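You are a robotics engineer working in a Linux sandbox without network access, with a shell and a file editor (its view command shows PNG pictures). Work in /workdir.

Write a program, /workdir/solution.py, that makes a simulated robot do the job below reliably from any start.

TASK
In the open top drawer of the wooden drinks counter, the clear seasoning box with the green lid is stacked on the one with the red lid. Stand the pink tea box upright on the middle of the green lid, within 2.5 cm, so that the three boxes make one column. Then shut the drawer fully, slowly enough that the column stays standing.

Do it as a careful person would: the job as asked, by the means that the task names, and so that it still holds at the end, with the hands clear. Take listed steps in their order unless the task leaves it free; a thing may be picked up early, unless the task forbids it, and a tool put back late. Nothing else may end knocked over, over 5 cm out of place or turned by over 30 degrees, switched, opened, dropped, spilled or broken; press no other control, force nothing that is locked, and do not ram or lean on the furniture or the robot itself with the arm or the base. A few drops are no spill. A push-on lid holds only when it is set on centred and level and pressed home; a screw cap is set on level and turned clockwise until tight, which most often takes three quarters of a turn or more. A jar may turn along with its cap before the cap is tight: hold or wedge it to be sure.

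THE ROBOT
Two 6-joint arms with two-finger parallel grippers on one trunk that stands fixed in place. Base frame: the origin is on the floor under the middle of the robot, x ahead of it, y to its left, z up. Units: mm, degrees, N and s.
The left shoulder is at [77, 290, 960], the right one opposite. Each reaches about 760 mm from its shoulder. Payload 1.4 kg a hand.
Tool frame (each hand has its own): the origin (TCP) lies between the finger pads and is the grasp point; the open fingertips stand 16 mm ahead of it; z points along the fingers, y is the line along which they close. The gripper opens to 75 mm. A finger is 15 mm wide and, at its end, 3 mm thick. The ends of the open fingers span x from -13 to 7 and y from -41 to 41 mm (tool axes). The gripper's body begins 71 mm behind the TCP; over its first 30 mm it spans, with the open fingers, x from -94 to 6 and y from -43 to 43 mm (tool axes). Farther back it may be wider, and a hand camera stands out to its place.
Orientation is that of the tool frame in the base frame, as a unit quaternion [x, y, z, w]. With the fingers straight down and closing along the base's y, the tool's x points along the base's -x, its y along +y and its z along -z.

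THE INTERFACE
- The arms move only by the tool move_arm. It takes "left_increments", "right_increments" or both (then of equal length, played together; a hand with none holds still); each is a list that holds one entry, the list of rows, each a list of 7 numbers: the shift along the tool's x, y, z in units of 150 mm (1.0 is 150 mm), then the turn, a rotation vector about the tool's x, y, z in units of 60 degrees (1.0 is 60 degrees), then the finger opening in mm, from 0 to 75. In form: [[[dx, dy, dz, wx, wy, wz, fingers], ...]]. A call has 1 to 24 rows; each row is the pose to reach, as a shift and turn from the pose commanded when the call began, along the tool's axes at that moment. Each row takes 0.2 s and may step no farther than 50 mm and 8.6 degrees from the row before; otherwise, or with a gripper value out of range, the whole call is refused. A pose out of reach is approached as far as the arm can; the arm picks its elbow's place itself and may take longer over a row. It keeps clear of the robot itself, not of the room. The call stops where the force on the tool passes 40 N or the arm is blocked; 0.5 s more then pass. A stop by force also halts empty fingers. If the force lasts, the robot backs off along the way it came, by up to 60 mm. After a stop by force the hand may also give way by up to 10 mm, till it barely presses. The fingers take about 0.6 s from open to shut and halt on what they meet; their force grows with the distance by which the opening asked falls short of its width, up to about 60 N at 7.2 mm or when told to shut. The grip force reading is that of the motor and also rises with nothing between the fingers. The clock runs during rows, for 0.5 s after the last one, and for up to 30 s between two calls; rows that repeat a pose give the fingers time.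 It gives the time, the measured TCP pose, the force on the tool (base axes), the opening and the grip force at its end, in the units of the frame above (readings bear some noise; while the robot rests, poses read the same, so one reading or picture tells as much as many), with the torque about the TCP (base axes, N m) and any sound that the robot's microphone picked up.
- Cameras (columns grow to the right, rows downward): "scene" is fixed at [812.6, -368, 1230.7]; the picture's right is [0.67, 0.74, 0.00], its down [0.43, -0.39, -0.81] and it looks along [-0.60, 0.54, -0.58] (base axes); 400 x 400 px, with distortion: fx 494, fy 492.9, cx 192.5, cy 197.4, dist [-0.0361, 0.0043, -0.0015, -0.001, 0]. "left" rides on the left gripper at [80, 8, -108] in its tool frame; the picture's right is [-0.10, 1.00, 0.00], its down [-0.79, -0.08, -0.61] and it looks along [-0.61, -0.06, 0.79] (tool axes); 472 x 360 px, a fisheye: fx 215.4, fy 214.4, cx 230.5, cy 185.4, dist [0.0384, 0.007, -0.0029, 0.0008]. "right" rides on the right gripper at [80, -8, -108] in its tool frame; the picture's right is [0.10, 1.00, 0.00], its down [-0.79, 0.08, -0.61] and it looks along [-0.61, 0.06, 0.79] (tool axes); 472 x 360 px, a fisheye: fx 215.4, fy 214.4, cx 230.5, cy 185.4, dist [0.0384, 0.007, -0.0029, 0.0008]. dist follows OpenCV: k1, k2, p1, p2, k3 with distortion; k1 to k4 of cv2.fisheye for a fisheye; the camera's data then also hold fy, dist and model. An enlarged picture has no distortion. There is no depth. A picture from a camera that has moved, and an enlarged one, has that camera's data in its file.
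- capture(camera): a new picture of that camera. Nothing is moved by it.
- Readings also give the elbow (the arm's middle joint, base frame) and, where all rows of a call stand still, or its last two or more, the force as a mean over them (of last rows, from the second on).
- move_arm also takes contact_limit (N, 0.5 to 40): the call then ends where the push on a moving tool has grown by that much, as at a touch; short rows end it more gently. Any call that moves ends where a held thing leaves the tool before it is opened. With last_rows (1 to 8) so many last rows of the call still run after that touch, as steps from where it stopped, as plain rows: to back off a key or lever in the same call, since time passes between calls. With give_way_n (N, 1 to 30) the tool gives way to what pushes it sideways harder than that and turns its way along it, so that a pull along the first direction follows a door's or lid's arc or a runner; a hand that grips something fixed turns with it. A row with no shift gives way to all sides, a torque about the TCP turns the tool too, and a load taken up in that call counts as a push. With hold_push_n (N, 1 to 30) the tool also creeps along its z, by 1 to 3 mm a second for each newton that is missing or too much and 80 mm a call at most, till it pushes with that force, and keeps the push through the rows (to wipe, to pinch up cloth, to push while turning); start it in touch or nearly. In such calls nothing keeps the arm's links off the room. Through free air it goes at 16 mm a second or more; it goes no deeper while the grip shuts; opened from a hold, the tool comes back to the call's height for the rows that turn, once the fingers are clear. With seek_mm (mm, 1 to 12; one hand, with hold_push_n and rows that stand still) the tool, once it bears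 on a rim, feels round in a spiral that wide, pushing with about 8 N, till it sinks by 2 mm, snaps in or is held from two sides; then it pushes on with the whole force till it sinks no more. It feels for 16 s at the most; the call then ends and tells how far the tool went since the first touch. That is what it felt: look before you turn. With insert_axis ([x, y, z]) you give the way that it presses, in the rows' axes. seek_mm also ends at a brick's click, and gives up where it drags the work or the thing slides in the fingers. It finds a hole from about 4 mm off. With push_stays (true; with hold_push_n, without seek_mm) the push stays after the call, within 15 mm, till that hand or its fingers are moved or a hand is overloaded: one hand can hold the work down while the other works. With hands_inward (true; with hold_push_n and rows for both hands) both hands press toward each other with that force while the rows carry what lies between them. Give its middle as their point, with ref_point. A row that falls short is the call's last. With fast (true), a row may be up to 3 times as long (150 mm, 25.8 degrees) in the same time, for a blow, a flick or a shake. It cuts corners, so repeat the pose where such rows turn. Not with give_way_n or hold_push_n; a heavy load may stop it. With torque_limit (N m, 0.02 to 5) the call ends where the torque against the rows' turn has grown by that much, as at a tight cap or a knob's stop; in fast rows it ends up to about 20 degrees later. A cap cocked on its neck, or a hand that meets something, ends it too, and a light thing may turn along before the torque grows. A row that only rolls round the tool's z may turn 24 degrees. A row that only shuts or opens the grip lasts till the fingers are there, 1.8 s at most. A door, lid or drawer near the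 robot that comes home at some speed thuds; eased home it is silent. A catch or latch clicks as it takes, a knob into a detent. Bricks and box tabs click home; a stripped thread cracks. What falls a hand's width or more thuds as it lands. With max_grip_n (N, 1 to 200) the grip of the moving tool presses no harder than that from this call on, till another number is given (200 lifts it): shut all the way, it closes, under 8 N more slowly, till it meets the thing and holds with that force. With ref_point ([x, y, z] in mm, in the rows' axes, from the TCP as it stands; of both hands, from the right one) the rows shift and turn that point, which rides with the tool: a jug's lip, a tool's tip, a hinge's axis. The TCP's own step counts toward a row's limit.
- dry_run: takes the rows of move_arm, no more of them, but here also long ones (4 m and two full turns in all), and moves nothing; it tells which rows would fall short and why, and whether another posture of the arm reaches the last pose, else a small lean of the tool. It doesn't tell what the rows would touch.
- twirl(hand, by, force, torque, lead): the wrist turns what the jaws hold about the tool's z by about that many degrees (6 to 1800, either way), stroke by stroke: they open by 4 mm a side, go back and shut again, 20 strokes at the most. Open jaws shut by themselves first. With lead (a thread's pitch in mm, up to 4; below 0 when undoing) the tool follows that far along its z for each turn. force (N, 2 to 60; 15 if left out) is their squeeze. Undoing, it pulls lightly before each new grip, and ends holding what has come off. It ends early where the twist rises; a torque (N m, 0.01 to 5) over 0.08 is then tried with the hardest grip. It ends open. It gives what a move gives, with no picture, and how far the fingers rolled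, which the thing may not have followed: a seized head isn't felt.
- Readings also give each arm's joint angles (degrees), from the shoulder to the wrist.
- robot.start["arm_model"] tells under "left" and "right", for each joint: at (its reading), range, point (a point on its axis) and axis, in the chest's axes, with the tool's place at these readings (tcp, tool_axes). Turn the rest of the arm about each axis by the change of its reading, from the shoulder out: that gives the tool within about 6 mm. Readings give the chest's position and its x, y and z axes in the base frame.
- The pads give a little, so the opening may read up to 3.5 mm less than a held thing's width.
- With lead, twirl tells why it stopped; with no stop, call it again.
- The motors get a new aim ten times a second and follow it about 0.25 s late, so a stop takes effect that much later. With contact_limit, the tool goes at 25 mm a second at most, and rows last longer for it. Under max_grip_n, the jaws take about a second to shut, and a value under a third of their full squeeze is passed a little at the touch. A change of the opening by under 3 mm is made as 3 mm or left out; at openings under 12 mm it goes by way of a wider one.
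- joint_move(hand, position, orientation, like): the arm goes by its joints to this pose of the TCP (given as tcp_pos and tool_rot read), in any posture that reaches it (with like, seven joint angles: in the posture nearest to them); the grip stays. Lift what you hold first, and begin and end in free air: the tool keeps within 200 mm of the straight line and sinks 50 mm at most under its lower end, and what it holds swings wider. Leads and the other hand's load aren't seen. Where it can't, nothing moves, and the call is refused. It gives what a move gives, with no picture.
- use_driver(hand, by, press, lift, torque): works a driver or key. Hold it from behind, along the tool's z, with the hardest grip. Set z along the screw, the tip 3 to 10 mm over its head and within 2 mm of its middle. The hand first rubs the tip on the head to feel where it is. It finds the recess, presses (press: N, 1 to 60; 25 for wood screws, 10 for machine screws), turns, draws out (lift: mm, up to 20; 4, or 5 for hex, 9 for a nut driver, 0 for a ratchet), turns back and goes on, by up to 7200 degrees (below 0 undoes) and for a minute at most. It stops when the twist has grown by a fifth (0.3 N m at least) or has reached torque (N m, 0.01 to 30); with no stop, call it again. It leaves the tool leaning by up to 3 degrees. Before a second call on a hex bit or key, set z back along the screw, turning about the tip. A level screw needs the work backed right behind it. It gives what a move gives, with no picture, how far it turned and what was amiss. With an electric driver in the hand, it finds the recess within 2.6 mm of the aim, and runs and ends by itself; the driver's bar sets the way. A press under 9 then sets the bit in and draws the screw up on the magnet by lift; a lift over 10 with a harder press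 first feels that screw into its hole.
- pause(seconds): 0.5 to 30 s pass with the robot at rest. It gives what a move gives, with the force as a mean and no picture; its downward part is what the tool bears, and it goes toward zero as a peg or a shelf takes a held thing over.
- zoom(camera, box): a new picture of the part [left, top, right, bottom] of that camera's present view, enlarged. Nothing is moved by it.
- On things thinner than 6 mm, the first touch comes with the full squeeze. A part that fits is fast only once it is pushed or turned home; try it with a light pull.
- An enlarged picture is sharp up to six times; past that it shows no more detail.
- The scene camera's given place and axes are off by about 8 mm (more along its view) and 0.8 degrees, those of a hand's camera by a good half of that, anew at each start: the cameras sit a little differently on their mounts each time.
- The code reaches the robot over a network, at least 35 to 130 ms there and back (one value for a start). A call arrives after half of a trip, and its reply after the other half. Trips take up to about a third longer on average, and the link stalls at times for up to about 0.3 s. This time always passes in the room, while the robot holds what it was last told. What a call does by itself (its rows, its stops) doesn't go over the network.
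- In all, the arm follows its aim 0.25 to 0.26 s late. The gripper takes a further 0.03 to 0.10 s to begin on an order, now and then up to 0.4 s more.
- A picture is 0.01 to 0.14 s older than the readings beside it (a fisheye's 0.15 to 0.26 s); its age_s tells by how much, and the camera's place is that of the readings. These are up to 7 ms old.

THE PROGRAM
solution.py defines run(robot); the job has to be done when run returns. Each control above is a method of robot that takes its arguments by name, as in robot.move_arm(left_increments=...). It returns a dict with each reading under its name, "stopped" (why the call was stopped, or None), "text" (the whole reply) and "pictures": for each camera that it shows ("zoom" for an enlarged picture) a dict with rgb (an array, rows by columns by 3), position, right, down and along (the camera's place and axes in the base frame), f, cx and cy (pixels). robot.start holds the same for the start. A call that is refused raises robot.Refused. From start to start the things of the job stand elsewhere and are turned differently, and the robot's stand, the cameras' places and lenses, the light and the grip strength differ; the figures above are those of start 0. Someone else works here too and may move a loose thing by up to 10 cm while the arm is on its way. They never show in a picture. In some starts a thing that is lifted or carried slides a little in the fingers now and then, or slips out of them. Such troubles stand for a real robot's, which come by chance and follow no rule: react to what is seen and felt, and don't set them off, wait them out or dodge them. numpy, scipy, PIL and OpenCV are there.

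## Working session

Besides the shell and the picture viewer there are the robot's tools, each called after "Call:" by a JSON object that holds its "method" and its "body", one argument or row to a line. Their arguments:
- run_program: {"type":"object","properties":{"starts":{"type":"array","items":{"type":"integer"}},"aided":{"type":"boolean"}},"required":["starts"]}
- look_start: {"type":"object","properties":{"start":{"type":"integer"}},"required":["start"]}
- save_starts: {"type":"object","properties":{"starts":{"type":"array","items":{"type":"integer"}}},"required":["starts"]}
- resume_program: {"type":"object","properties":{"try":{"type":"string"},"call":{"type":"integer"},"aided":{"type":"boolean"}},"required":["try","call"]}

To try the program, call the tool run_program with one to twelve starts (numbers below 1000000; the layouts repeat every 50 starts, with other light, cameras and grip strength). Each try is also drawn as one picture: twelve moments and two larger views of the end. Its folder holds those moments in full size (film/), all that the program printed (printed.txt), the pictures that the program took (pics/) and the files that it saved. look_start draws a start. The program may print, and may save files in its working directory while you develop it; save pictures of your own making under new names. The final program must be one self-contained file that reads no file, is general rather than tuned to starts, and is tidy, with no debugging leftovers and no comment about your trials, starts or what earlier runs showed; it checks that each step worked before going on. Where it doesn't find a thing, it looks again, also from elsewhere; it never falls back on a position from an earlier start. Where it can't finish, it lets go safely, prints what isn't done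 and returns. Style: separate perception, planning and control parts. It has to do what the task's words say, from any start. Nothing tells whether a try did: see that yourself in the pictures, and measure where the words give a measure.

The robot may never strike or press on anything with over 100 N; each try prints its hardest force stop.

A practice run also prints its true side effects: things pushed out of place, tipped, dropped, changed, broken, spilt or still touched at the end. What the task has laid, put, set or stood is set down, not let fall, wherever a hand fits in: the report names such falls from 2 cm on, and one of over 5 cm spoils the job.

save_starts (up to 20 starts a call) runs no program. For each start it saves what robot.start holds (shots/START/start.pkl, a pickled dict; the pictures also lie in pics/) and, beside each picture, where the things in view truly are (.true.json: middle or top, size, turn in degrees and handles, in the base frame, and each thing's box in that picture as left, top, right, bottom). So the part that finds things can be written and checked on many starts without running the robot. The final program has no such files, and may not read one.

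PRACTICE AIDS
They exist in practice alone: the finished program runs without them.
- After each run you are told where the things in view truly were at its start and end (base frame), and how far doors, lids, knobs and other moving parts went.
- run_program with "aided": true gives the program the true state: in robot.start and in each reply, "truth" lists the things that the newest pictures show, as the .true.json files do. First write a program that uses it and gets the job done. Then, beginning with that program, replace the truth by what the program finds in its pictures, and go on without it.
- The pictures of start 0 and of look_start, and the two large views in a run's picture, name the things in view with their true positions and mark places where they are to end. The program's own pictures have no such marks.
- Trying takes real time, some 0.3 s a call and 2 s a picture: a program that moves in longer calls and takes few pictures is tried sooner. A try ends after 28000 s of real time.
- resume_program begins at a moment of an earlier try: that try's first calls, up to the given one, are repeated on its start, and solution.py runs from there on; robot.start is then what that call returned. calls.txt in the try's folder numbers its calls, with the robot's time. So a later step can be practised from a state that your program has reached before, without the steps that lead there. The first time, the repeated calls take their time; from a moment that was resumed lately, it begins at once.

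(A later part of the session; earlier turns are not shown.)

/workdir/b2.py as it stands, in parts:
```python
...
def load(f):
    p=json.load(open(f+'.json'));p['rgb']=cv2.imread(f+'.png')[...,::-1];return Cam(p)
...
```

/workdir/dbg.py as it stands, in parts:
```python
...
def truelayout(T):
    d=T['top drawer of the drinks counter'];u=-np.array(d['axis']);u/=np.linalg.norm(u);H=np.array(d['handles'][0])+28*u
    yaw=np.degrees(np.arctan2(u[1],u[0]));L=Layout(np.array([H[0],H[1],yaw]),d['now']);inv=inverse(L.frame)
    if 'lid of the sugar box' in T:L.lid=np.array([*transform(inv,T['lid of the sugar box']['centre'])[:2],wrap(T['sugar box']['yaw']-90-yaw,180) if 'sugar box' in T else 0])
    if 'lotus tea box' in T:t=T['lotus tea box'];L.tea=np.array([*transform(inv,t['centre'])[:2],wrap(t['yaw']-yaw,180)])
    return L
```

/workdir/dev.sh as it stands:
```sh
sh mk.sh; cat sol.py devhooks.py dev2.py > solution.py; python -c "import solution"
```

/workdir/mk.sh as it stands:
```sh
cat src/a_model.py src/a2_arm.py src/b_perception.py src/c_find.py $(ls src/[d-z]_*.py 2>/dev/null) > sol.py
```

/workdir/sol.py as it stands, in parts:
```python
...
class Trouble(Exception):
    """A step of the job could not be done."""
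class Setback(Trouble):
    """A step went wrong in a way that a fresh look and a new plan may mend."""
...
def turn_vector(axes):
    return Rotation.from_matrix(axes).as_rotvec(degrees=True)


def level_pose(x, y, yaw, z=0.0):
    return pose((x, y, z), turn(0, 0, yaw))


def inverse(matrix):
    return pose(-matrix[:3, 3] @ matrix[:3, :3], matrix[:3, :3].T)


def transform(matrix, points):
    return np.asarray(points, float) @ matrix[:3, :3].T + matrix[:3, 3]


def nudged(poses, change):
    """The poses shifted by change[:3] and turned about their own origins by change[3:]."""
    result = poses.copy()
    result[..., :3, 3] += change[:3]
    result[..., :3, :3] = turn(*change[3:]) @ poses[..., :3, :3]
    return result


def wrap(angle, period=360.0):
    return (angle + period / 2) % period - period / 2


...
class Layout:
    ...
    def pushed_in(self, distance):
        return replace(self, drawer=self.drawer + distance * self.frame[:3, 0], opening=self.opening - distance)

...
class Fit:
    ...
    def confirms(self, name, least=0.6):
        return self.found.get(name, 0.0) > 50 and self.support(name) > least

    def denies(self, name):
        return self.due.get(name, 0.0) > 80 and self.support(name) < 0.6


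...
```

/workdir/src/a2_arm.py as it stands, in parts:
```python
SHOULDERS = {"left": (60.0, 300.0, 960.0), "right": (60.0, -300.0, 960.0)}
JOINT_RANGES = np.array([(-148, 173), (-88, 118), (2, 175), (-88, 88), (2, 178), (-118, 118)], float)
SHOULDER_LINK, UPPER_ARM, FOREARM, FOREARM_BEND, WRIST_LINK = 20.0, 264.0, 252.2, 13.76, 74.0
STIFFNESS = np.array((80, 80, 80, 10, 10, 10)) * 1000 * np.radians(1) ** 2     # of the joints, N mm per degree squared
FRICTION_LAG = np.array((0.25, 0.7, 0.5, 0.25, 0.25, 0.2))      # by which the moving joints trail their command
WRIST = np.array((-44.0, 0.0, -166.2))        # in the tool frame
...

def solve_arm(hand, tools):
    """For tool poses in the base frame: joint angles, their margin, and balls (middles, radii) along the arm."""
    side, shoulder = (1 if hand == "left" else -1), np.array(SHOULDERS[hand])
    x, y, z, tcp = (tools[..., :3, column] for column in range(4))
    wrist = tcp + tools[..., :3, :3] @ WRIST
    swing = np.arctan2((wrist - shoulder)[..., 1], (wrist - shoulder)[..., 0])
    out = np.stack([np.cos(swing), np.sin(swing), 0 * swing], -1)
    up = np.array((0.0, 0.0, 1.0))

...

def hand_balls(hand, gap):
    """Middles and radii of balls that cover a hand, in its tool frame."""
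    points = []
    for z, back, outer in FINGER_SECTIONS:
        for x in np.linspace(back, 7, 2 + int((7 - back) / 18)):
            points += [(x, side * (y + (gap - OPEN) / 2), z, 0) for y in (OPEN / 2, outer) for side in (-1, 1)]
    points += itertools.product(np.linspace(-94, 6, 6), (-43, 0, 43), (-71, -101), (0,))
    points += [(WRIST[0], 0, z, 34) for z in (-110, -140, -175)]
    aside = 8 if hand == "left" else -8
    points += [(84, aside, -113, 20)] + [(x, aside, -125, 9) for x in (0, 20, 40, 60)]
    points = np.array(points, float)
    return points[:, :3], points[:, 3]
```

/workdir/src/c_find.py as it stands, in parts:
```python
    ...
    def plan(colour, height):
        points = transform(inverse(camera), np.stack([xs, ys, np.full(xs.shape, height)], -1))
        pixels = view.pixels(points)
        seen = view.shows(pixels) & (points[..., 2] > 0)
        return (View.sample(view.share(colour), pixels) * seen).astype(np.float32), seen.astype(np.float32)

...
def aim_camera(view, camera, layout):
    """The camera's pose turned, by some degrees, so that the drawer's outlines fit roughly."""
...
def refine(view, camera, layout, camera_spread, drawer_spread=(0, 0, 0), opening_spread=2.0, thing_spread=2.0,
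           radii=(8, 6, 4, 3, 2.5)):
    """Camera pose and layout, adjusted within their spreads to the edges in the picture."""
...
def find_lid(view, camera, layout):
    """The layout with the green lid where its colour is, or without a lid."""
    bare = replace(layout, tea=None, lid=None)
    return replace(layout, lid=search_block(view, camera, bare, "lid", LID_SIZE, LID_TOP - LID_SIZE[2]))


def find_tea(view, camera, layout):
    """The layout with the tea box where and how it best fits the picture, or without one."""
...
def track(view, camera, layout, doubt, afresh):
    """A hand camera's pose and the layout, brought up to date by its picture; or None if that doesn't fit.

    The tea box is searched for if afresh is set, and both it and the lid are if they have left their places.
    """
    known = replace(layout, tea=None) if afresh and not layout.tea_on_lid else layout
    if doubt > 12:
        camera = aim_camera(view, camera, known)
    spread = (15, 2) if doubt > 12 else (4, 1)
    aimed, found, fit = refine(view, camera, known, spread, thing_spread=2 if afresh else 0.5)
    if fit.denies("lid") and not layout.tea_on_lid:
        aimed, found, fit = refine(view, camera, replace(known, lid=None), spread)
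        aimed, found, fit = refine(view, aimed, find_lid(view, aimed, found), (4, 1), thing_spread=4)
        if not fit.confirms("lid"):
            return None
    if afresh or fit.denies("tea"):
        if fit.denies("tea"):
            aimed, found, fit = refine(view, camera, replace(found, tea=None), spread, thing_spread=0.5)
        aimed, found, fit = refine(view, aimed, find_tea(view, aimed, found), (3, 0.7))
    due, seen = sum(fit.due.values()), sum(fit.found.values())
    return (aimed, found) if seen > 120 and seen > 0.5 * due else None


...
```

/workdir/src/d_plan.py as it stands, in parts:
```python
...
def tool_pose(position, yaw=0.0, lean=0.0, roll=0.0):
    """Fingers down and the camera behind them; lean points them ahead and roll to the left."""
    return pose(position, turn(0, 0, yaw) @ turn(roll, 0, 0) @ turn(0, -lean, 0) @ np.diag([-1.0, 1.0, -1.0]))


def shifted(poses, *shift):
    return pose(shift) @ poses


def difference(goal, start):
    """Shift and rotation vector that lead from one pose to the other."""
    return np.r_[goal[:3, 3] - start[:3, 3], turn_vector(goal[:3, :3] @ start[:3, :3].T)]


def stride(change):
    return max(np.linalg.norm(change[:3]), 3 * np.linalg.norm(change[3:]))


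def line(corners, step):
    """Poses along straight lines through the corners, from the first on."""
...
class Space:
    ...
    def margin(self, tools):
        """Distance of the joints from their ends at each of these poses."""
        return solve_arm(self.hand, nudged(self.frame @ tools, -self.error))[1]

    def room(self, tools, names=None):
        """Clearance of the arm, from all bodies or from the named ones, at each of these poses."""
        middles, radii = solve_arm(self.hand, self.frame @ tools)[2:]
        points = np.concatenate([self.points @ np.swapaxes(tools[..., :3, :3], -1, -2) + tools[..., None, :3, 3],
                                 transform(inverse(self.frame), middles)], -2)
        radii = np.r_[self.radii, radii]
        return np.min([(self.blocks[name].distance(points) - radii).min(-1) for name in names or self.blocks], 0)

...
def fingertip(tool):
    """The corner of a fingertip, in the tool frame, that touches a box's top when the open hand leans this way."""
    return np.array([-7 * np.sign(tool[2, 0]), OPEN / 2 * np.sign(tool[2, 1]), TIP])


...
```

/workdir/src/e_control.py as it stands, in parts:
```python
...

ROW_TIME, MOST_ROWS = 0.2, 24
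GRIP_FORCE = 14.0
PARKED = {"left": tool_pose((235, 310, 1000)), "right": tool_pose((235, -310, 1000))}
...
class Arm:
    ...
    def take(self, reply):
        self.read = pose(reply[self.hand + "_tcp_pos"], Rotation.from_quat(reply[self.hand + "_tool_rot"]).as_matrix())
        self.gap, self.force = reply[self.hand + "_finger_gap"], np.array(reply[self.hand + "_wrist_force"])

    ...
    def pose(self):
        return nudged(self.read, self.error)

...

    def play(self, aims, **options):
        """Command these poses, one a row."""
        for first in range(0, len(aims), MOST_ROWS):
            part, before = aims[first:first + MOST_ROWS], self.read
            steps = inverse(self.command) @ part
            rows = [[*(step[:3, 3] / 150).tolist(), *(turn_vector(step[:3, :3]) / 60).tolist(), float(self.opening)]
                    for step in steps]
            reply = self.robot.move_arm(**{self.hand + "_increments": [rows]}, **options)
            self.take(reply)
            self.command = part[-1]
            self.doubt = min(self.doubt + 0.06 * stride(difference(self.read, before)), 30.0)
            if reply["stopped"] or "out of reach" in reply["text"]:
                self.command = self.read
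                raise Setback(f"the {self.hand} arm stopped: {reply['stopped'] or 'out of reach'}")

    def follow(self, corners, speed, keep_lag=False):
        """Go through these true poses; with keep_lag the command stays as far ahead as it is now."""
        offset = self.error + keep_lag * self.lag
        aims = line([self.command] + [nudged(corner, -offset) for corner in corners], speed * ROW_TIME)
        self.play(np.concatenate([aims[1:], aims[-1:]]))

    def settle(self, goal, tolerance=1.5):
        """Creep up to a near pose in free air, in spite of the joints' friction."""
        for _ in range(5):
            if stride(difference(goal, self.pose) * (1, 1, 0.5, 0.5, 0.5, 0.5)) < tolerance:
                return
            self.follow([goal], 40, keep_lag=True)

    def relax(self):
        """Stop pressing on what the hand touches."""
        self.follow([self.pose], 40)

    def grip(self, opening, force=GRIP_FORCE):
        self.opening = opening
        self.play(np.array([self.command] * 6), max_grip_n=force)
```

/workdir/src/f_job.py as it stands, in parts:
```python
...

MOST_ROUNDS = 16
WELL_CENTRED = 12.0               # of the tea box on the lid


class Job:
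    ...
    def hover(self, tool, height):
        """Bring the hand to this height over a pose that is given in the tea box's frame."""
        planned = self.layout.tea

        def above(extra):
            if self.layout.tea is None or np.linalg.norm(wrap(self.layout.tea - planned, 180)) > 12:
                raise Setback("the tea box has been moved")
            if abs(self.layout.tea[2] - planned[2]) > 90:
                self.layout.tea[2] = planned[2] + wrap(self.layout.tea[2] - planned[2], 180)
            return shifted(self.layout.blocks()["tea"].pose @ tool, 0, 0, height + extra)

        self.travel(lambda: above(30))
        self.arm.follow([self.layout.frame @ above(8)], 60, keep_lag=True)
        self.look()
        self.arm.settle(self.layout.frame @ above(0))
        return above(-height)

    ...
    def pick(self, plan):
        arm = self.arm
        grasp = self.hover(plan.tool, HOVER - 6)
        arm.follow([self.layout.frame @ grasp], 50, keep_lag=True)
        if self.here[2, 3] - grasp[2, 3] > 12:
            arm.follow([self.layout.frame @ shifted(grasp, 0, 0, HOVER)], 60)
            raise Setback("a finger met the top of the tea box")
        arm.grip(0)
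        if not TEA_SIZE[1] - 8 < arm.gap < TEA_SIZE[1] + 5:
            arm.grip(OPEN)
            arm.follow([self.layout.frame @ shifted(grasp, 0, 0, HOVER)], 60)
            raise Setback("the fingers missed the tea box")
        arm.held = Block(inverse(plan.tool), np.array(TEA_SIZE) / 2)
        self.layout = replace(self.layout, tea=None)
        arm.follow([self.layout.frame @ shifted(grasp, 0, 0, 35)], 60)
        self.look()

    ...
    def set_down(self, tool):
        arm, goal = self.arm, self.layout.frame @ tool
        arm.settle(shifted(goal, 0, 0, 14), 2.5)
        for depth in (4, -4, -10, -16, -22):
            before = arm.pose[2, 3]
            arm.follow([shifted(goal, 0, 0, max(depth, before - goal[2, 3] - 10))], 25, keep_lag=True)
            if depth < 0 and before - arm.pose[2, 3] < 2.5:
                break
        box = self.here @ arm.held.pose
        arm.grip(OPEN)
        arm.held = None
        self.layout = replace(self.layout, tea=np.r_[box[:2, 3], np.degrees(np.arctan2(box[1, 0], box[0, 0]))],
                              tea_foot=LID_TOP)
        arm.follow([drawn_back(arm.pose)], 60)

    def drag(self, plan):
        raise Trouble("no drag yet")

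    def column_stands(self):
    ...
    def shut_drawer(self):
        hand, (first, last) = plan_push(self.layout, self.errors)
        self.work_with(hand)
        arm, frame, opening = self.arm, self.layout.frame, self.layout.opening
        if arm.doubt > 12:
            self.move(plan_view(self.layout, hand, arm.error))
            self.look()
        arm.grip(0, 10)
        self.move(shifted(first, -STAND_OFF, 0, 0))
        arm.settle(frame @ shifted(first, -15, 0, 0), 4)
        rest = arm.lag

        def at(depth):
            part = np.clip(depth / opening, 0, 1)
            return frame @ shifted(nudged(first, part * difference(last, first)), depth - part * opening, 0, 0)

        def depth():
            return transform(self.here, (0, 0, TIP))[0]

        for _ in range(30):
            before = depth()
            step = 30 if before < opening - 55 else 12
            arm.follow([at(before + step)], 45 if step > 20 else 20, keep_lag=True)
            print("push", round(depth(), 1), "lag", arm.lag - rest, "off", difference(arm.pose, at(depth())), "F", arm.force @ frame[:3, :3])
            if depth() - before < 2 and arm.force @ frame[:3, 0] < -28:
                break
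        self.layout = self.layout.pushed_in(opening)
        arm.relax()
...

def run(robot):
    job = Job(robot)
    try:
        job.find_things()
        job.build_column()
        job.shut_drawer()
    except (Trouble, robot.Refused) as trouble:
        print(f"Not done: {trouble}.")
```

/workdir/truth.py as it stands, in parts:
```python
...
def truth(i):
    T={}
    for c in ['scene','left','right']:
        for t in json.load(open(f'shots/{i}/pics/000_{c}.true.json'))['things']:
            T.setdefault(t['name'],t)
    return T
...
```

```bash
cd /workdir && python - <<'EOF'
s=open('src/a2_arm.py').read()
a=s.index('def solve_arm');b=s.index('def hand_balls')
new='''class Posture:
    """Where the joints of an arm lie for tool poses that are given in the base frame."""

    def __init__(self, hand, tools):
        side, shoulder = (1 if hand == "left" else -1), np.array(SHOULDERS[hand])
        x, y, z, self.tcp = (tools[..., :3, column] for column in range(4))
        wrist = self.tcp + tools[..., :3, :3] @ WRIST
        swing = np.arctan2((wrist - shoulder)[..., 1], (wrist - shoulder)[..., 0])
        out = np.stack([np.cos(swing), np.sin(swing), 0 * swing], -1)
        up = np.broadcast_to((0.0, 0.0, 1.0), out.shape)
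        across = np.cross(up, out)

        def dot(a, b):
            return (a * b).sum(-1)

        def slanted(angle):
            return np.sin(angle)[..., None] * out + np.cos(angle)[..., None] * up

        pitch = np.arctan2(-dot(z, out), -z[..., 2])
        motor = slanted(pitch + np.pi / 2)
        knuckle, root = wrist + WRIST_LINK * slanted(pitch), shoulder + SHOULDER_LINK * out
        span = np.linalg.norm(knuckle - root, axis=-1)
        lift = np.arctan2(dot(knuckle - root, out), (knuckle - root)[..., 2]) - np.arccos(
            np.clip((UPPER_ARM ** 2 + span ** 2 - FOREARM ** 2) / (2 * UPPER_ARM * span), -1, 1))
        bend = np.radians(180 + FOREARM_BEND) - np.arccos(
            np.clip((UPPER_ARM ** 2 + FOREARM ** 2 - span ** 2) / (2 * UPPER_ARM * FOREARM), -1, 1))
        joints = np.degrees(np.stack([
            -side * swing, lift, bend, pitch + np.pi - lift - bend,
            np.pi / 2 + side * np.arcsin(np.clip(dot(z, across), -1, 1)),
            side * np.arctan2(-dot(y, motor), -dot(x, motor))], -1))
        self.margin = np.minimum(np.minimum(joints - JOINT_RANGES[:, 0], JOINT_RANGES[:, 1] - joints).min(-1),
                                 (UPPER_ARM + FOREARM - span) / 2)
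        self.pivots = (root - SHOULDER_LINK * out, root, root + UPPER_ARM * slanted(lift), knuckle, wrist, wrist)
        self.axes = (up, across, across, across, motor, z)

    def balls(self):
        """Middles and radii of balls that cover the forearm and the wrist."""
        (elbow, knuckle, wrist), motor = self.pivots[2:5], self.axes[4]
        balls = [(wrist + reach * motor, 38.0) for reach in (0, 35, 66)]
        balls += [((knuckle + wrist) / 2 + 50 * motor, 30.0)]
        balls += [(knuckle + part * (elbow - knuckle), 42.0) for part in np.linspace(0, 1, 7)]
        return np.stack([middle for middle, _ in balls], -2), np.array([radius for _, radius in balls])

    def overshoot(self, way, force, point):
        """Shift and turn by which the command has to pass the tool as it moves this way and pushes at a point."""
        pivots, axes = np.array(self.pivots), np.array(self.axes)
        per_joint = np.c_[np.radians(np.cross(axes, self.tcp - pivots)), axes].T
        torques = np.cross(point - pivots, force) * axes
        turning = np.linalg.lstsq(per_joint, way, rcond=None)[0] / max(np.linalg.norm(way), 1e-6)
        return per_joint @ (torques.sum(1) / STIFFNESS + FRICTION_LAG * np.tanh(30 * turning))


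'''
s=s[:a]+new+s[b:]
s=s.replace("np.array((80, 80, 80, 10, 10, 10)) * 1000 * np.radians(1) ** 2     # of the joints, N mm per degree squared","np.array((1400, 1400, 1400, 175, 175, 175))        # of the joints, in N mm per degree")
s=s.replace("(0.25, 0.7, 0.5, 0.25, 0.25, 0.2))      # by","(0.25, 0.65, 0.4, 0.25, 0.2, 0.2))      # by")
open('src/a2_arm.py','w').write(s)

s=open('src/d_plan.py').read()
s=s.replace("return solve_arm(self.hand, nudged(self.frame @ tools, -self.error))[1]","return Posture(self.hand, nudged(self.frame @ tools, -self.error)).margin")
s=s.replace("solve_arm(self.hand, self.frame @ tools)[2:]","Posture(self.hand, self.frame @ tools).balls()")
s=s.replace("return max(np.linalg.norm(change[:3]), 3 * np.linalg.norm(change[3:]))","return max(np.linalg.norm(change[:3]), 4 * np.linalg.norm(change[3:]))")
open('src/d_plan.py','w').write(s)

s=open('src/e_control.py').read()
a=s.index('    def play(')
s=s[:a]+'''    def play(self, aims, **options):
        """Command these poses of the readings, a row for each and more where they lie far apart."""
        aims = line([self.command, *aims], LONGEST_ROW)[1:]
        for first in range(0, len(aims), MOST_ROWS):
            part, before = aims[first:first + MOST_ROWS], self.read
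            steps = inverse(self.command) @ part
            rows = [[*(step[:3, 3] / 150).tolist(), *(turn_vector(step[:3, :3]) / 60).tolist(), float(self.opening)]
                    for step in steps]
            reply = self.robot.move_arm(**{self.hand + "_increments": [rows]}, **options)
            self.take(reply)
            self.command = part[-1]
            self.doubt = min(self.doubt + 0.04 * stride(difference(self.read, before)), max(self.doubt, 18))
            if reply["stopped"] or "out of reach" in reply["text"]:
                self.command = self.read
                raise Setback(f"the {self.hand} arm stopped: {reply['stopped'] or 'out of reach'}")

    def aim(self, goal, way, force=(0, 0, 0), tip=(0, 0, 0)):
        """The command that brings the tool, going this way, to a true pose where its tip pushes with a force."""
        if self.held is not None:
            force, tip = (0, 0, TEA_WEIGHT), self.held.pose[:3, 3]
        goal = nudged(goal, -self.error)
        return nudged(goal, Posture(self.hand, goal).overshoot(way, np.array(force), transform(goal, tip)))

    def follow(self, corners, speed):
        """Go through these true poses in free air."""
        poses = line([self.pose, *corners], speed * ROW_TIME)
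        aims = [self.aim(goal, difference(goal, start)) for start, goal in zip(poses, poses[1:])]
        self.play([self.aim(poses[0], difference(poses[1], poses[0])), *aims, aims[-1]])

    def advance(self, goal, speed):
        """Go to a true pose with the command as far ahead of the tool as it is now."""
        aims = line([self.command, nudged(goal, -self.error - self.lag)], speed * ROW_TIME)
        self.play([*aims[1:], aims[-1]])

    def settle(self, goal, tolerance=1.5):
        """Creep up to a near pose in free air, in spite of the joints' friction."""
        for _ in range(5):
            if stride(difference(goal, self.pose) * (1, 1, 0.5, 0.3, 0.3, 0.3)) < tolerance:
                return
            self.advance(goal, 40)

    def press_along(self, goals, forces, tip):
        """Take the tip through true poses, a row for each, while it pushes with these forces."""
        way = difference(goals[-1], goals[0])
        self.play([self.aim(goal, way, force, tip) for goal, force in zip(goals, forces)])

    def grip(self, opening, force=GRIP_FORCE):
        self.opening = opening
        self.play([self.command] * 6, max_grip_n=force)
'''
s=s.replace("ROW_TIME, MOST_ROWS = 0.2, 24\nGRIP_FORCE = 14.0","ROW_TIME, MOST_ROWS, LONGEST_ROW = 0.2, 24, 34.0\nGRIP_FORCE, TEA_WEIGHT = 14.0, 1.9")
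open('src/e_control.py','w').write(s)

s=open('src/c_find.py').read()
a=s.index('    known = replace(layout, tea=None) if afresh');b=s.index('    due, seen = sum(')
s=s[:a]+'''    known = replace(layout, tea=None) if afresh and not layout.tea_on_lid else layout
    if doubt > 20:
        camera = aim_camera(view, camera, known)
    spread = (max(doubt / 2, 4), max(doubt / 15, 1))
    aimed, found, fit = refine(view, camera, known, spread, thing_spread=2 if afresh else 0.5)
    if known.tea is not None and (fit.denies("tea") or (fit.denies("lid") and not layout.tea_on_lid)):
        afresh = True
        aimed, found, fit = refine(view, camera, replace(known, tea=None), spread, thing_spread=0.5)
    if fit.denies("lid") and not layout.tea_on_lid:
        aimed, found, fit = refine(view, camera, replace(found, lid=None), spread)
        aimed, found, fit = refine(view, aimed, find_lid(view, aimed, found), (4, 1), thing_spread=4)
        if not fit.confirms("lid"):
            return None
    if afresh:
        aimed, found, fit = refine(view, aimed, find_tea(view, aimed, found), (3, 0.7))
'''+s[b:]
open('src/c_find.py','w').write(s)

s=open('src/f_job.py').read()
s=s.replace("self.arm.follow([self.layout.frame @ above(8)], 60, keep_lag=True)","self.arm.follow([self.layout.frame @ above(8)], 60)")
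s=s.replace("arm.follow([self.layout.frame @ grasp], 50, keep_lag=True)","arm.advance(self.layout.frame @ grasp, 45)")
s=s.replace("arm.follow([shifted(goal, 0, 0, max(depth, before - goal[2, 3] - 10))], 25, keep_lag=True)","arm.advance(shifted(goal, 0, 0, max(depth, before - goal[2, 3] - 10)), 25)")
s=s.replace("arm.settle(shifted(goal, 0, 0, 14), 2.5)","arm.follow([shifted(goal, 0, 0, 14)], 50)\n        arm.settle(shifted(goal, 0, 0, 14), 2.5)")
s=s.replace('''        raise Trouble("no drag yet")
''','''        """Slide the tea box over the drawer's floor by a fingertip on its top."""
        arm, frame = self.arm, self.layout.frame
        touch = frame @ self.hover(plan.tool, 7)
        shift, tip = frame[:3, :3] @ plan.shift, fingertip(plan.tool)
        down = np.array((0, 0, -DRAG_PRESS))
        pull = down + FLOOR_FRICTION * (DRAG_PRESS + TEA_WEIGHT) * shift / np.linalg.norm(shift)
        arm.advance(touch, 25)
        arm.press_along([touch] * 6, np.linspace(0 * down, (down + pull) / 2, 6), tip)
        height = transform(arm.pose, tip)[2]
        print("touch", difference(self.here, inverse(frame) @ touch), transform(self.here, tip) - transform(inverse(frame) @ touch, tip))
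        stations = line([touch, shifted(touch, *(DRAG_SLIP * shift))], 20)
        for start, goal in zip(stations, stations[1:]):
            goals = line([start, goal], 5)
            arm.press_along(goals, [pull] * len(goals), tip)
            print("drag", difference(self.here, inverse(frame) @ goal), transform(self.here, tip) - transform(inverse(frame) @ goal, tip))
            if abs(transform(arm.pose, tip)[2] - height) > 7:
                break
        arm.press_along([arm.pose] * 4, np.linspace(down, 0 * down, 4), tip)
        self.layout = replace(self.layout, tea=self.layout.tea + plan.shift)
        arm.follow([shifted(arm.pose, 0, 0, 30)], 60)
''')
s=s.replace("MOST_ROUNDS = 16\n","MOST_ROUNDS = 16\nDRAG_PRESS, FLOOR_FRICTION, DRAG_SLIP = 5.5, 0.45, 1.1\n")
s=s.replace("if arm.doubt > 12:","if arm.doubt > 20:")
a=s.index("        for _ in range(30):");b=s.index("def run(robot)")
s=s[:a]+'''        for _ in range(40):
            before = depth()
            step = min(40, opening - 18 - before) if before < opening - 24 else 6
            arm.advance(at(before + step), 45 if step > 6 else 6)
            print("push", round(depth(), 1), "lag", arm.lag - rest, "off", difference(arm.pose, at(depth())), "F", arm.force @ frame[:3, :3])
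            if depth() - before < 2 and arm.force @ frame[:3, 0] < -24:
                break
        self.layout = self.layout.pushed_in(opening)
        arm.follow([at(depth() + opening - 80)], 80)


'''+s[b:]
open('src/f_job.py','w').write(s)
EOF
sh dev.sh; python - <<'EOF'
from dbg import *
t=level_pose(380,-107,45)@tool_pose((165,60,660),0,20,15)
P=Posture('right',t);print(P.margin,P.overshoot(np.array([1,0,0,0,0,0.]),np.zeros(3),t[:3,3]),P.overshoot(np.zeros(6),np.array([0,0,-6.]),transform(t,(0,37,16))))
sp=[]
for i in range(30):
    F=truelayout(truth(i)).frame
    for c in ['scene','left','right']:
        for x in json.load(open(f'shots/{i}/pics/000_{c}.true.json'))['things']:
            if 'spoon' in x['name']:sp.append(tuple(transform(inverse(F),x['centre'])[:2].round(-0).tolist())+(round(wrap(x['yaw']-truelayout(truth(i)).drawer[2],180)),))
print(sorted(set(sp)))
EOF
```

```text
18.868417746474137 [-0.1 -2.7 -4.1 -0.2  0.4 -0. ] [-12.5 -19.8 -26.8  -4.8   1.6  -0.2]
[(282.0, -66.0, -90), (326.0, 56.0, -90), (327.0, 55.0, -90), (327.0, 57.0, -90), (328.0, 56.0, -90), (376.0, 59.0, -90), (377.0, 59.0, -90), (377.0, 60.0, -90), (427.0, 56.0, -90), (427.0, 57.0, -90)]
```

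Call:
{"method": "run_program", "body": {
  "starts": [0,22],
  "aided": true
}}

```text
start 0: the program ran to its end; ended at 115 s after 60 calls; force stops 0; side effects: none; picture: runs/010_start0/film.png
truly, at the start (base frame, mm): lotus tea box middle [440.0, 132.0, 611.0], turned -135.0 degrees; lid of the sugar box middle [526.0, -68.0, 714.0], turned to -0.0 degrees (shut 0.0, open 110.0); top drawer of the drinks counter middle [514.0, 26.0, 647.0], slid to 300.0 (shut 0.0, open 391.0); dessert bowl middle [551.0, 197.0, 866.0], turned 135.0 degrees; bowl of soybeans middle [460.0, 361.0, 868.0], turned 135.0 degrees; juice jug middle [326.0, 454.0, 898.0], turned -135.0 degrees; dessert bowl middle [646.0, 102.0, 866.0], turned 135.0 degrees; sugar box middle [523.0, -71.0, 678.0], turned 135.0 degrees; lid of the salt box middle [526.0, -68.0, 642.0], turned to -0.0 degrees (shut 0.0, open 110.0); salt box middle [523.0, -71.0, 606.0], turned 135.0 degrees
truly, at the end (base frame, mm): lotus tea box middle [740.0, 144.0, 755.0], turned -134.0 degrees; lid of the sugar box middle [739.0, 144.0, 714.0], turned to -0.0 degrees (shut 0.0, open 110.0); top drawer of the drinks counter middle [726.0, 238.0, 647.0], slid to -0.0 (shut 0.0, open 391.0); dessert bowl middle [646.0, 102.0, 866.0], turned 135.0 degrees; juice jug middle [326.0, 454.0, 898.0], turned -135.0 degrees; sugar box middle [736.0, 141.0, 678.0], turned 135.0 degrees; lid of the salt box middle [739.0, 145.0, 642.0], turned to -0.0 degrees (shut 0.0, open 110.0); dessert bowl middle [551.0, 197.0, 866.0], turned 135.0 degrees; takeaway cup middle [792.0, 14.0, 890.0], turned 135.0 degrees; bowl of soybeans middle [460.0, 361.0, 868.0], turned 135.0 degrees; salt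 box middle [735.0, 141.0, 606.0], turned 135.0 degrees; takeaway cup middle [859.0, -53.0, 890.0], turned 135.0 degrees; takeaway cup middle [926.0, -120.0, 890.0], turned 135.0 degrees; dessert spoon middle [839.0, 257.0, 575.0], turned 135.0 degrees; second drawer of the drinks counter middle [726.0, 238.0, 415.0], slid to 0.0 (shut 0.0, open 391.0)
truly, parts that move: lid of the sugar box turns from 0 (shut) to 110 (open) degrees: -0 at the start, -0 to -0 on the way, -0 at the end; top drawer of the drinks counter slides from 0 (shut) to 391 (open) mm: 300 at the start, -0 to 300 on the way, -0 at the end; lid of the salt box turns from 0 (shut) to 110 (open) degrees: -0 at the start, -0 to -0 on the way, -0 at the end; motor switch of the cane press turns from -12 (shut) to 12 (open) degrees: -12 at the start, -12 to -12 on the way, -12 at the end; front roller of the cane press turns from 0 (shut) to 360 (open) degrees: -0 at the start, -0 to -0 on the way, -0 at the end; second drawer of the drinks counter slides from 0 (shut) to 391 (open) mm: 0 at the start, 0 to 0 on the way, 0 at the end
   5.8]
   #49 t95.0 right rows 6 d [ 3.5 12.2 38.1] at [496.9, -122.3, 748.7] F [-7.5, -8.1, 4.6] gap 0.0 0.0   
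push 91.6 lag [ -4.9 -10.9  -2.    0.1   1.    0.2] off [ 1.  -1.4 -1.  -0.7 -0.1  0.1] F [-11.   -0.4   4.6]
   #50 t96.8 right rows 6 d [ 5.3 10.6 38.5] at [524.6, -93.8, 747.4] F [-6.4, -7.6, 4.9] gap 0.0 0.1   
push 131.5 lag [ -4.  -12.5  -3.6   0.1   0.7  -0.3] off [ 1.  -1.5 -1.6  0.  -0.3 -0.4] F [-9.9 -0.8  4.9]
   #51 t98.5 right rows 6 d [ 6.8  9.1 38.8] at [552.8, -64.9, 746.4] F [-8.2, -7.9, 4.6] gap 0.0 0.0   
push 171.9 lag [ -2.7 -13.8  -5.4  -0.    0.7  -0.4] off [ 1.  -1.6 -1.8 -0.1  0.  -0.1] F [-11.4   0.2   4.6]
   #52 t100.3 right rows 6 d [ 8.   7.7 38.8] at [580.6, -36.1, 745.8] F [-8.4, -7.6, 5.5] gap 0.0 0.0   
push 211.9 lag [ -1.7 -15.2  -7.1  -0.1   0.7  -0.5] off [ 1.  -1.4 -1.7 -0.1  0.  -0.1] F [-11.3   0.6   5.5]
   #53 t102.0 right rows 6 d [ 9.1  5.7 38.9] at [609.0, -7.3, 744.8] F [-12.7, -8.1, 6.5] gap 0.0 0.5   
push 252.3 lag [ -0.1 -16.5  -9.1  -0.5   0.9  -0.8] off [ 1.3 -1.5 -2.  -0.3  0.2 -0.3] F [-14.7   3.3   6.5]
   #54 t103.6 right rows 5 d [ 9.   3.6 31.3] at [631.7, 16.6, 744.8] F [-9.6, -7.8, 4.8] gap 0.0 0.0   
push 285.2 lag [  1.2 -17.4 -10.5  -0.4   0.6  -1.4] off [ 1.1 -1.2 -1.4  0.1 -0.3 -0.5] F [-12.3   1.3   4.8]
   #55 t105.5 right rows 7 d [3.  1.4 5.5] at [635.3, 20.3, 745.0] F [-10.6, -8.6, 4.9] gap 0.0 0.3   
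push 290.3 lag [  1.8 -19.2 -11.6  -0.5   0.7  -1.6] off [ 1.1 -1.2 -1.1 -0.   0.1 -0.3] F [-13.6   1.4   4.9]
   #56 t107.5 right rows 7 d [3.  1.1 5.5] at [639.7, 25.0, 745.2] F [-9.3, -8.6, 4.0] gap 0.0 0.2   
push 296.8 lag [  3.1 -19.9 -12.4  -0.6   1.   -1.8] off [ 1.1 -1.1 -0.8 -0.1  0.3 -0.1] F [-12.7   0.5   4. ]
   #57 t109.4 right rows 7 d [2.9 0.7 5.5] at [644.2, 29.6, 744.8] F [-9.2, -8.7, 5.5] gap 0.0 0.1   
push 303.2 lag [  4.5 -20.7 -13.4  -0.3   1.1  -1.9] off [ 1.1 -1.1 -1.1  0.3  0.  -0.1] F [-12.7   0.4   5.5]
   #58 t111.3 right rows 7 d [2.8 1.1 5.5] at [646.2, 31.9, 744.5] F [-15.6, -12.8, 6.6] gap 0.0 0.3   ['heard: thud']
push 306.2 lag [  3.3 -23.7 -14.8   0.1   0.8  -2. ] off [ 0.9 -0.9 -1.4  0.5 -0.3 -0.1] F [-20.1   2.    6.6]
   #59 t113.3 right rows 7 d [2.6 1.4 5.5] at [646.4, 32.2, 744.2] F [-20.0, -15.0, 5.6] gap 0.0 0.1   
push 306.6 lag [  0.2 -28.6 -16.5   0.8   0.   -1.9] off [ 0.9 -0.9 -1.7  0.7 -0.8  0.1] F [-24.7   3.6   5.6]
   #60 t115.2 right rows 7 d [-43.7  -7.3 -92.3] at [588.5, -26.0, 741.6] F [2.9, 2.2, -3.0] gap 0.0 0.0   
END

start 22: the program ran to its end; ended at 71 s after 33 calls; force stops 0; side effects: none; picture: runs/010_start22/film.png
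truly, at the start (base frame, mm): lotus tea box middle [465.0, 54.0, 611.0], turned -135.0 degrees; lid of the sugar box middle [491.0, -32.0, 714.0], turned to -0.0 degrees (shut 0.0, open 110.0); top drawer of the drinks counter middle [479.0, 62.0, 647.0], slid to 300.0 (shut 0.0, open 391.0); bowl of soybeans middle [424.0, 396.0, 868.0], turned 135.0 degrees; dessert bowl middle [614.0, 332.0, 866.0], turned 135.0 degrees; juice jug middle [291.0, 489.0, 898.0], turned -135.0 degrees; sugar box middle [488.0, -35.0, 678.0], turned 135.0 degrees; lid of the salt box middle [491.0, -32.0, 642.0], turned to -0.0 degrees (shut 0.0, open 110.0); dessert bowl middle [710.0, 236.0, 866.0], turned 135.0 degrees; salt box middle [488.0, -35.0, 606.0], turned 135.0 degrees; dessert spoon middle [537.0, 199.0, 575.0], turned 135.0 degrees; dessert spoon middle [570.0, 236.0, 575.0], turned 135.0 degrees; takeaway cup middle [757.0, 49.0, 890.0], turned 135.0 degrees; dessert spoon middle [607.0, 269.0, 575.0], turned 135.0 degrees; dessert spoon middle [591.0, 81.0, 575.0], turned 135.0 degrees
truly, at the end (base frame, mm): lotus tea box middle [435.0, 69.0, 611.0], turned -137.0 degrees; lid of the sugar box middle [491.0, -32.0, 714.0], turned to -0.0 degrees (shut 0.0, open 110.0); top drawer of the drinks counter middle [479.0, 62.0, 647.0], slid to 300.0 (shut 0.0, open 391.0); sugar box middle [488.0, -35.0, 678.0], turned 135.0 degrees; lid of the salt box middle [491.0, -32.0, 642.0], turned to -0.0 degrees (shut 0.0, open 110.0); salt box middle [488.0, -35.0, 606.0], turned 135.0 degrees; juice jug middle [291.0, 489.0, 898.0], turned -135.0 degrees; dessert spoon middle [591.0, 81.0, 575.0], turned 135.0 degrees; dessert spoon middle [537.0, 199.0, 575.0],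 turned 135.0 degrees; bowl of soybeans middle [424.0, 396.0, 868.0], turned 135.0 degrees; dessert spoon middle [570.0, 236.0, 575.0], turned 135.0 degrees; dessert spoon middle [677.0, 129.0, 575.0], turned 135.0 degrees; dessert spoon middle [607.0, 269.0, 575.0], turned 135.0 degrees; dessert bowl middle [614.0, 332.0, 866.0], turned 135.0 degrees; dessert bowl middle [710.0, 236.0, 866.0], turned 135.0 degrees; takeaway cup middle [757.0, 49.0, 890.0], turned 135.0 degrees
truly, parts that move: lid of the sugar box turns from 0 (shut) to 110 (open) degrees: -0 at the start, -0 to -0 on the way, -0 at the end; top drawer of the drinks counter slides from 0 (shut) to 391 (open) mm: 300 at the start, 300 to 300.1 on the way, 300 at the end; lid of the salt box turns from 0 (shut) to 110 (open) degrees: -0 at the start, -0 to -0 on the way, -0 at the end; second door of the drinks counter turns from 0 (shut) to 110 (open) degrees: 0 at the start, 0 to 0 on the way, 0 at the end
li1.00/223 te0.96/221 
PLAN right m0.8 z [ 2.6  0.  -9.7] x [-9.7  0.  -2.6] p [ 0.   0.  11.5] shift None 0.1s
   #21 t49.2 left rows 20 d [ -70.9  326.1 -137.5] at [230.3, 311.7, 1005.7] F [1.9, -0.7, 0.8] gap 74.9 0.2   
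   #22 t53.6 right rows 17 d [-175.2  326.9  121.6] at [409.5, 13.0, 886.6] F [-5.6, -5.9, -1.2] gap 74.9 0.0   
LOOK #23 ok d30 err [ 2.8  0.4 -0.6  0.3 -2.5 -0. ] at [109.6  17.8 886.2] lid [132.1 -75.6  -0.1] op302 tea [164.7  39.9  -8.2] 574.0  TRUE (array([164.2,  40.3, 611. ]), -8, 0) pa0.87/457 le0.96/336 ri0.99/333 wo0.59/288 li1.00/223 te0.97/235 
PLAN right m0.8 z [ 3.1  0.  -9.5] x [-9.5  0.  -3.1] p [ 8.   0.  11.5] shift None 0.1s
   #24 t57.4 right rows 12 d [-36.8  18.9 188.4] at [439.7, 69.7, 703.8] F [-4.2, -5.6, 1.6] gap 74.9 0.1   
LOOK #25 ok d11 err [ 3.8 -1.7 -0.3 -0.1 -2.  -0.2] at [170.1  34.9 703.1] lid [132.2 -75.5  -0.2] op302 tea [164.2  39.5  -8.7] 574.0  TRUE (array([164.2,  40.3, 611. ]), -8, 0) wo1.00/97 li1.00/291 te0.84/460 
   #26 t58.8 right rows 4 d [ 6.8  1.4 21.7] at [441.0, 74.0, 682.2] F [4.8, 5.9, -1.1] gap 74.9 0.0   
LOOK #27 ok d4 err [ 2.7 -3.4  1.2  0.7 -1.7 -0.2] at [172.2  37.3 683.1] lid [132.3 -75.7  -0.2] op302 tea [164.2  40.1  -8.8] 574.0  TRUE (array([164.2,  40.3, 611. ]), -8, 0) wo0.49/62 li1.00/225 te0.92/504 
   #28 t60.2 right rows 3 d [3.1 1.4 9.6] at [438.5, 75.3, 672.2] F [-8.6, -8.1, 3.3] gap 74.9 0.1   
   #29 t62.2 right rows 7 d [12.7 -1.2 48.8] at [439.0, 74.7, 621.7] F [-5.4, -4.9, 3.1] gap 74.9 0.0   
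   #30 t64.6 right rows 6 d [0. 0. 0.] at [440.8, 75.6, 622.8] F [-5.3, -4.7, 4.3] gap 63.7 13.8 {'max_grip_n': 14.0}  
   #31 t66.1 right rows 5 d [-22.4   1.  -47.7] at [438.3, 72.3, 651.7] F [4.0, 4.0, -4.7] gap 63.7 13.2   
LOOK #32 ok d7 err [ 2.2 -3.6 -0.8  0.4 -1.5 -0.1] at [168.9  37.5 651. ] lid [132.3 -75.7  -0.3] op302 tea None 574.0  TRUE (array([160.7,  41. , 639. ]), -8, 0) li1.00/156 ('HELD', array([12. ,  0.1, 11.1]), 'box', array([160.7,  38.8, 636.9]), array([ 0.4,  0.7, -8.4]))
   #33 t70.6 right rows 17 d [ -24.4 -111.1 -133.2] at [444.9, 77.2, 770.6] F [0.7, 1.4, -0.2] gap 46.4 0.0  stopped in row 7 (right hand): the held thing left the tool; the commanded pose is now the measured one ['stopped in row 7 (right hand): the held thing left the tool; the commanded pose is now the measured one']
Trying again: the right arm stopped: stopped in row 7 (right hand): the held thing left the tool; the commanded pose is now the measured one.
Not done: held.
END
```

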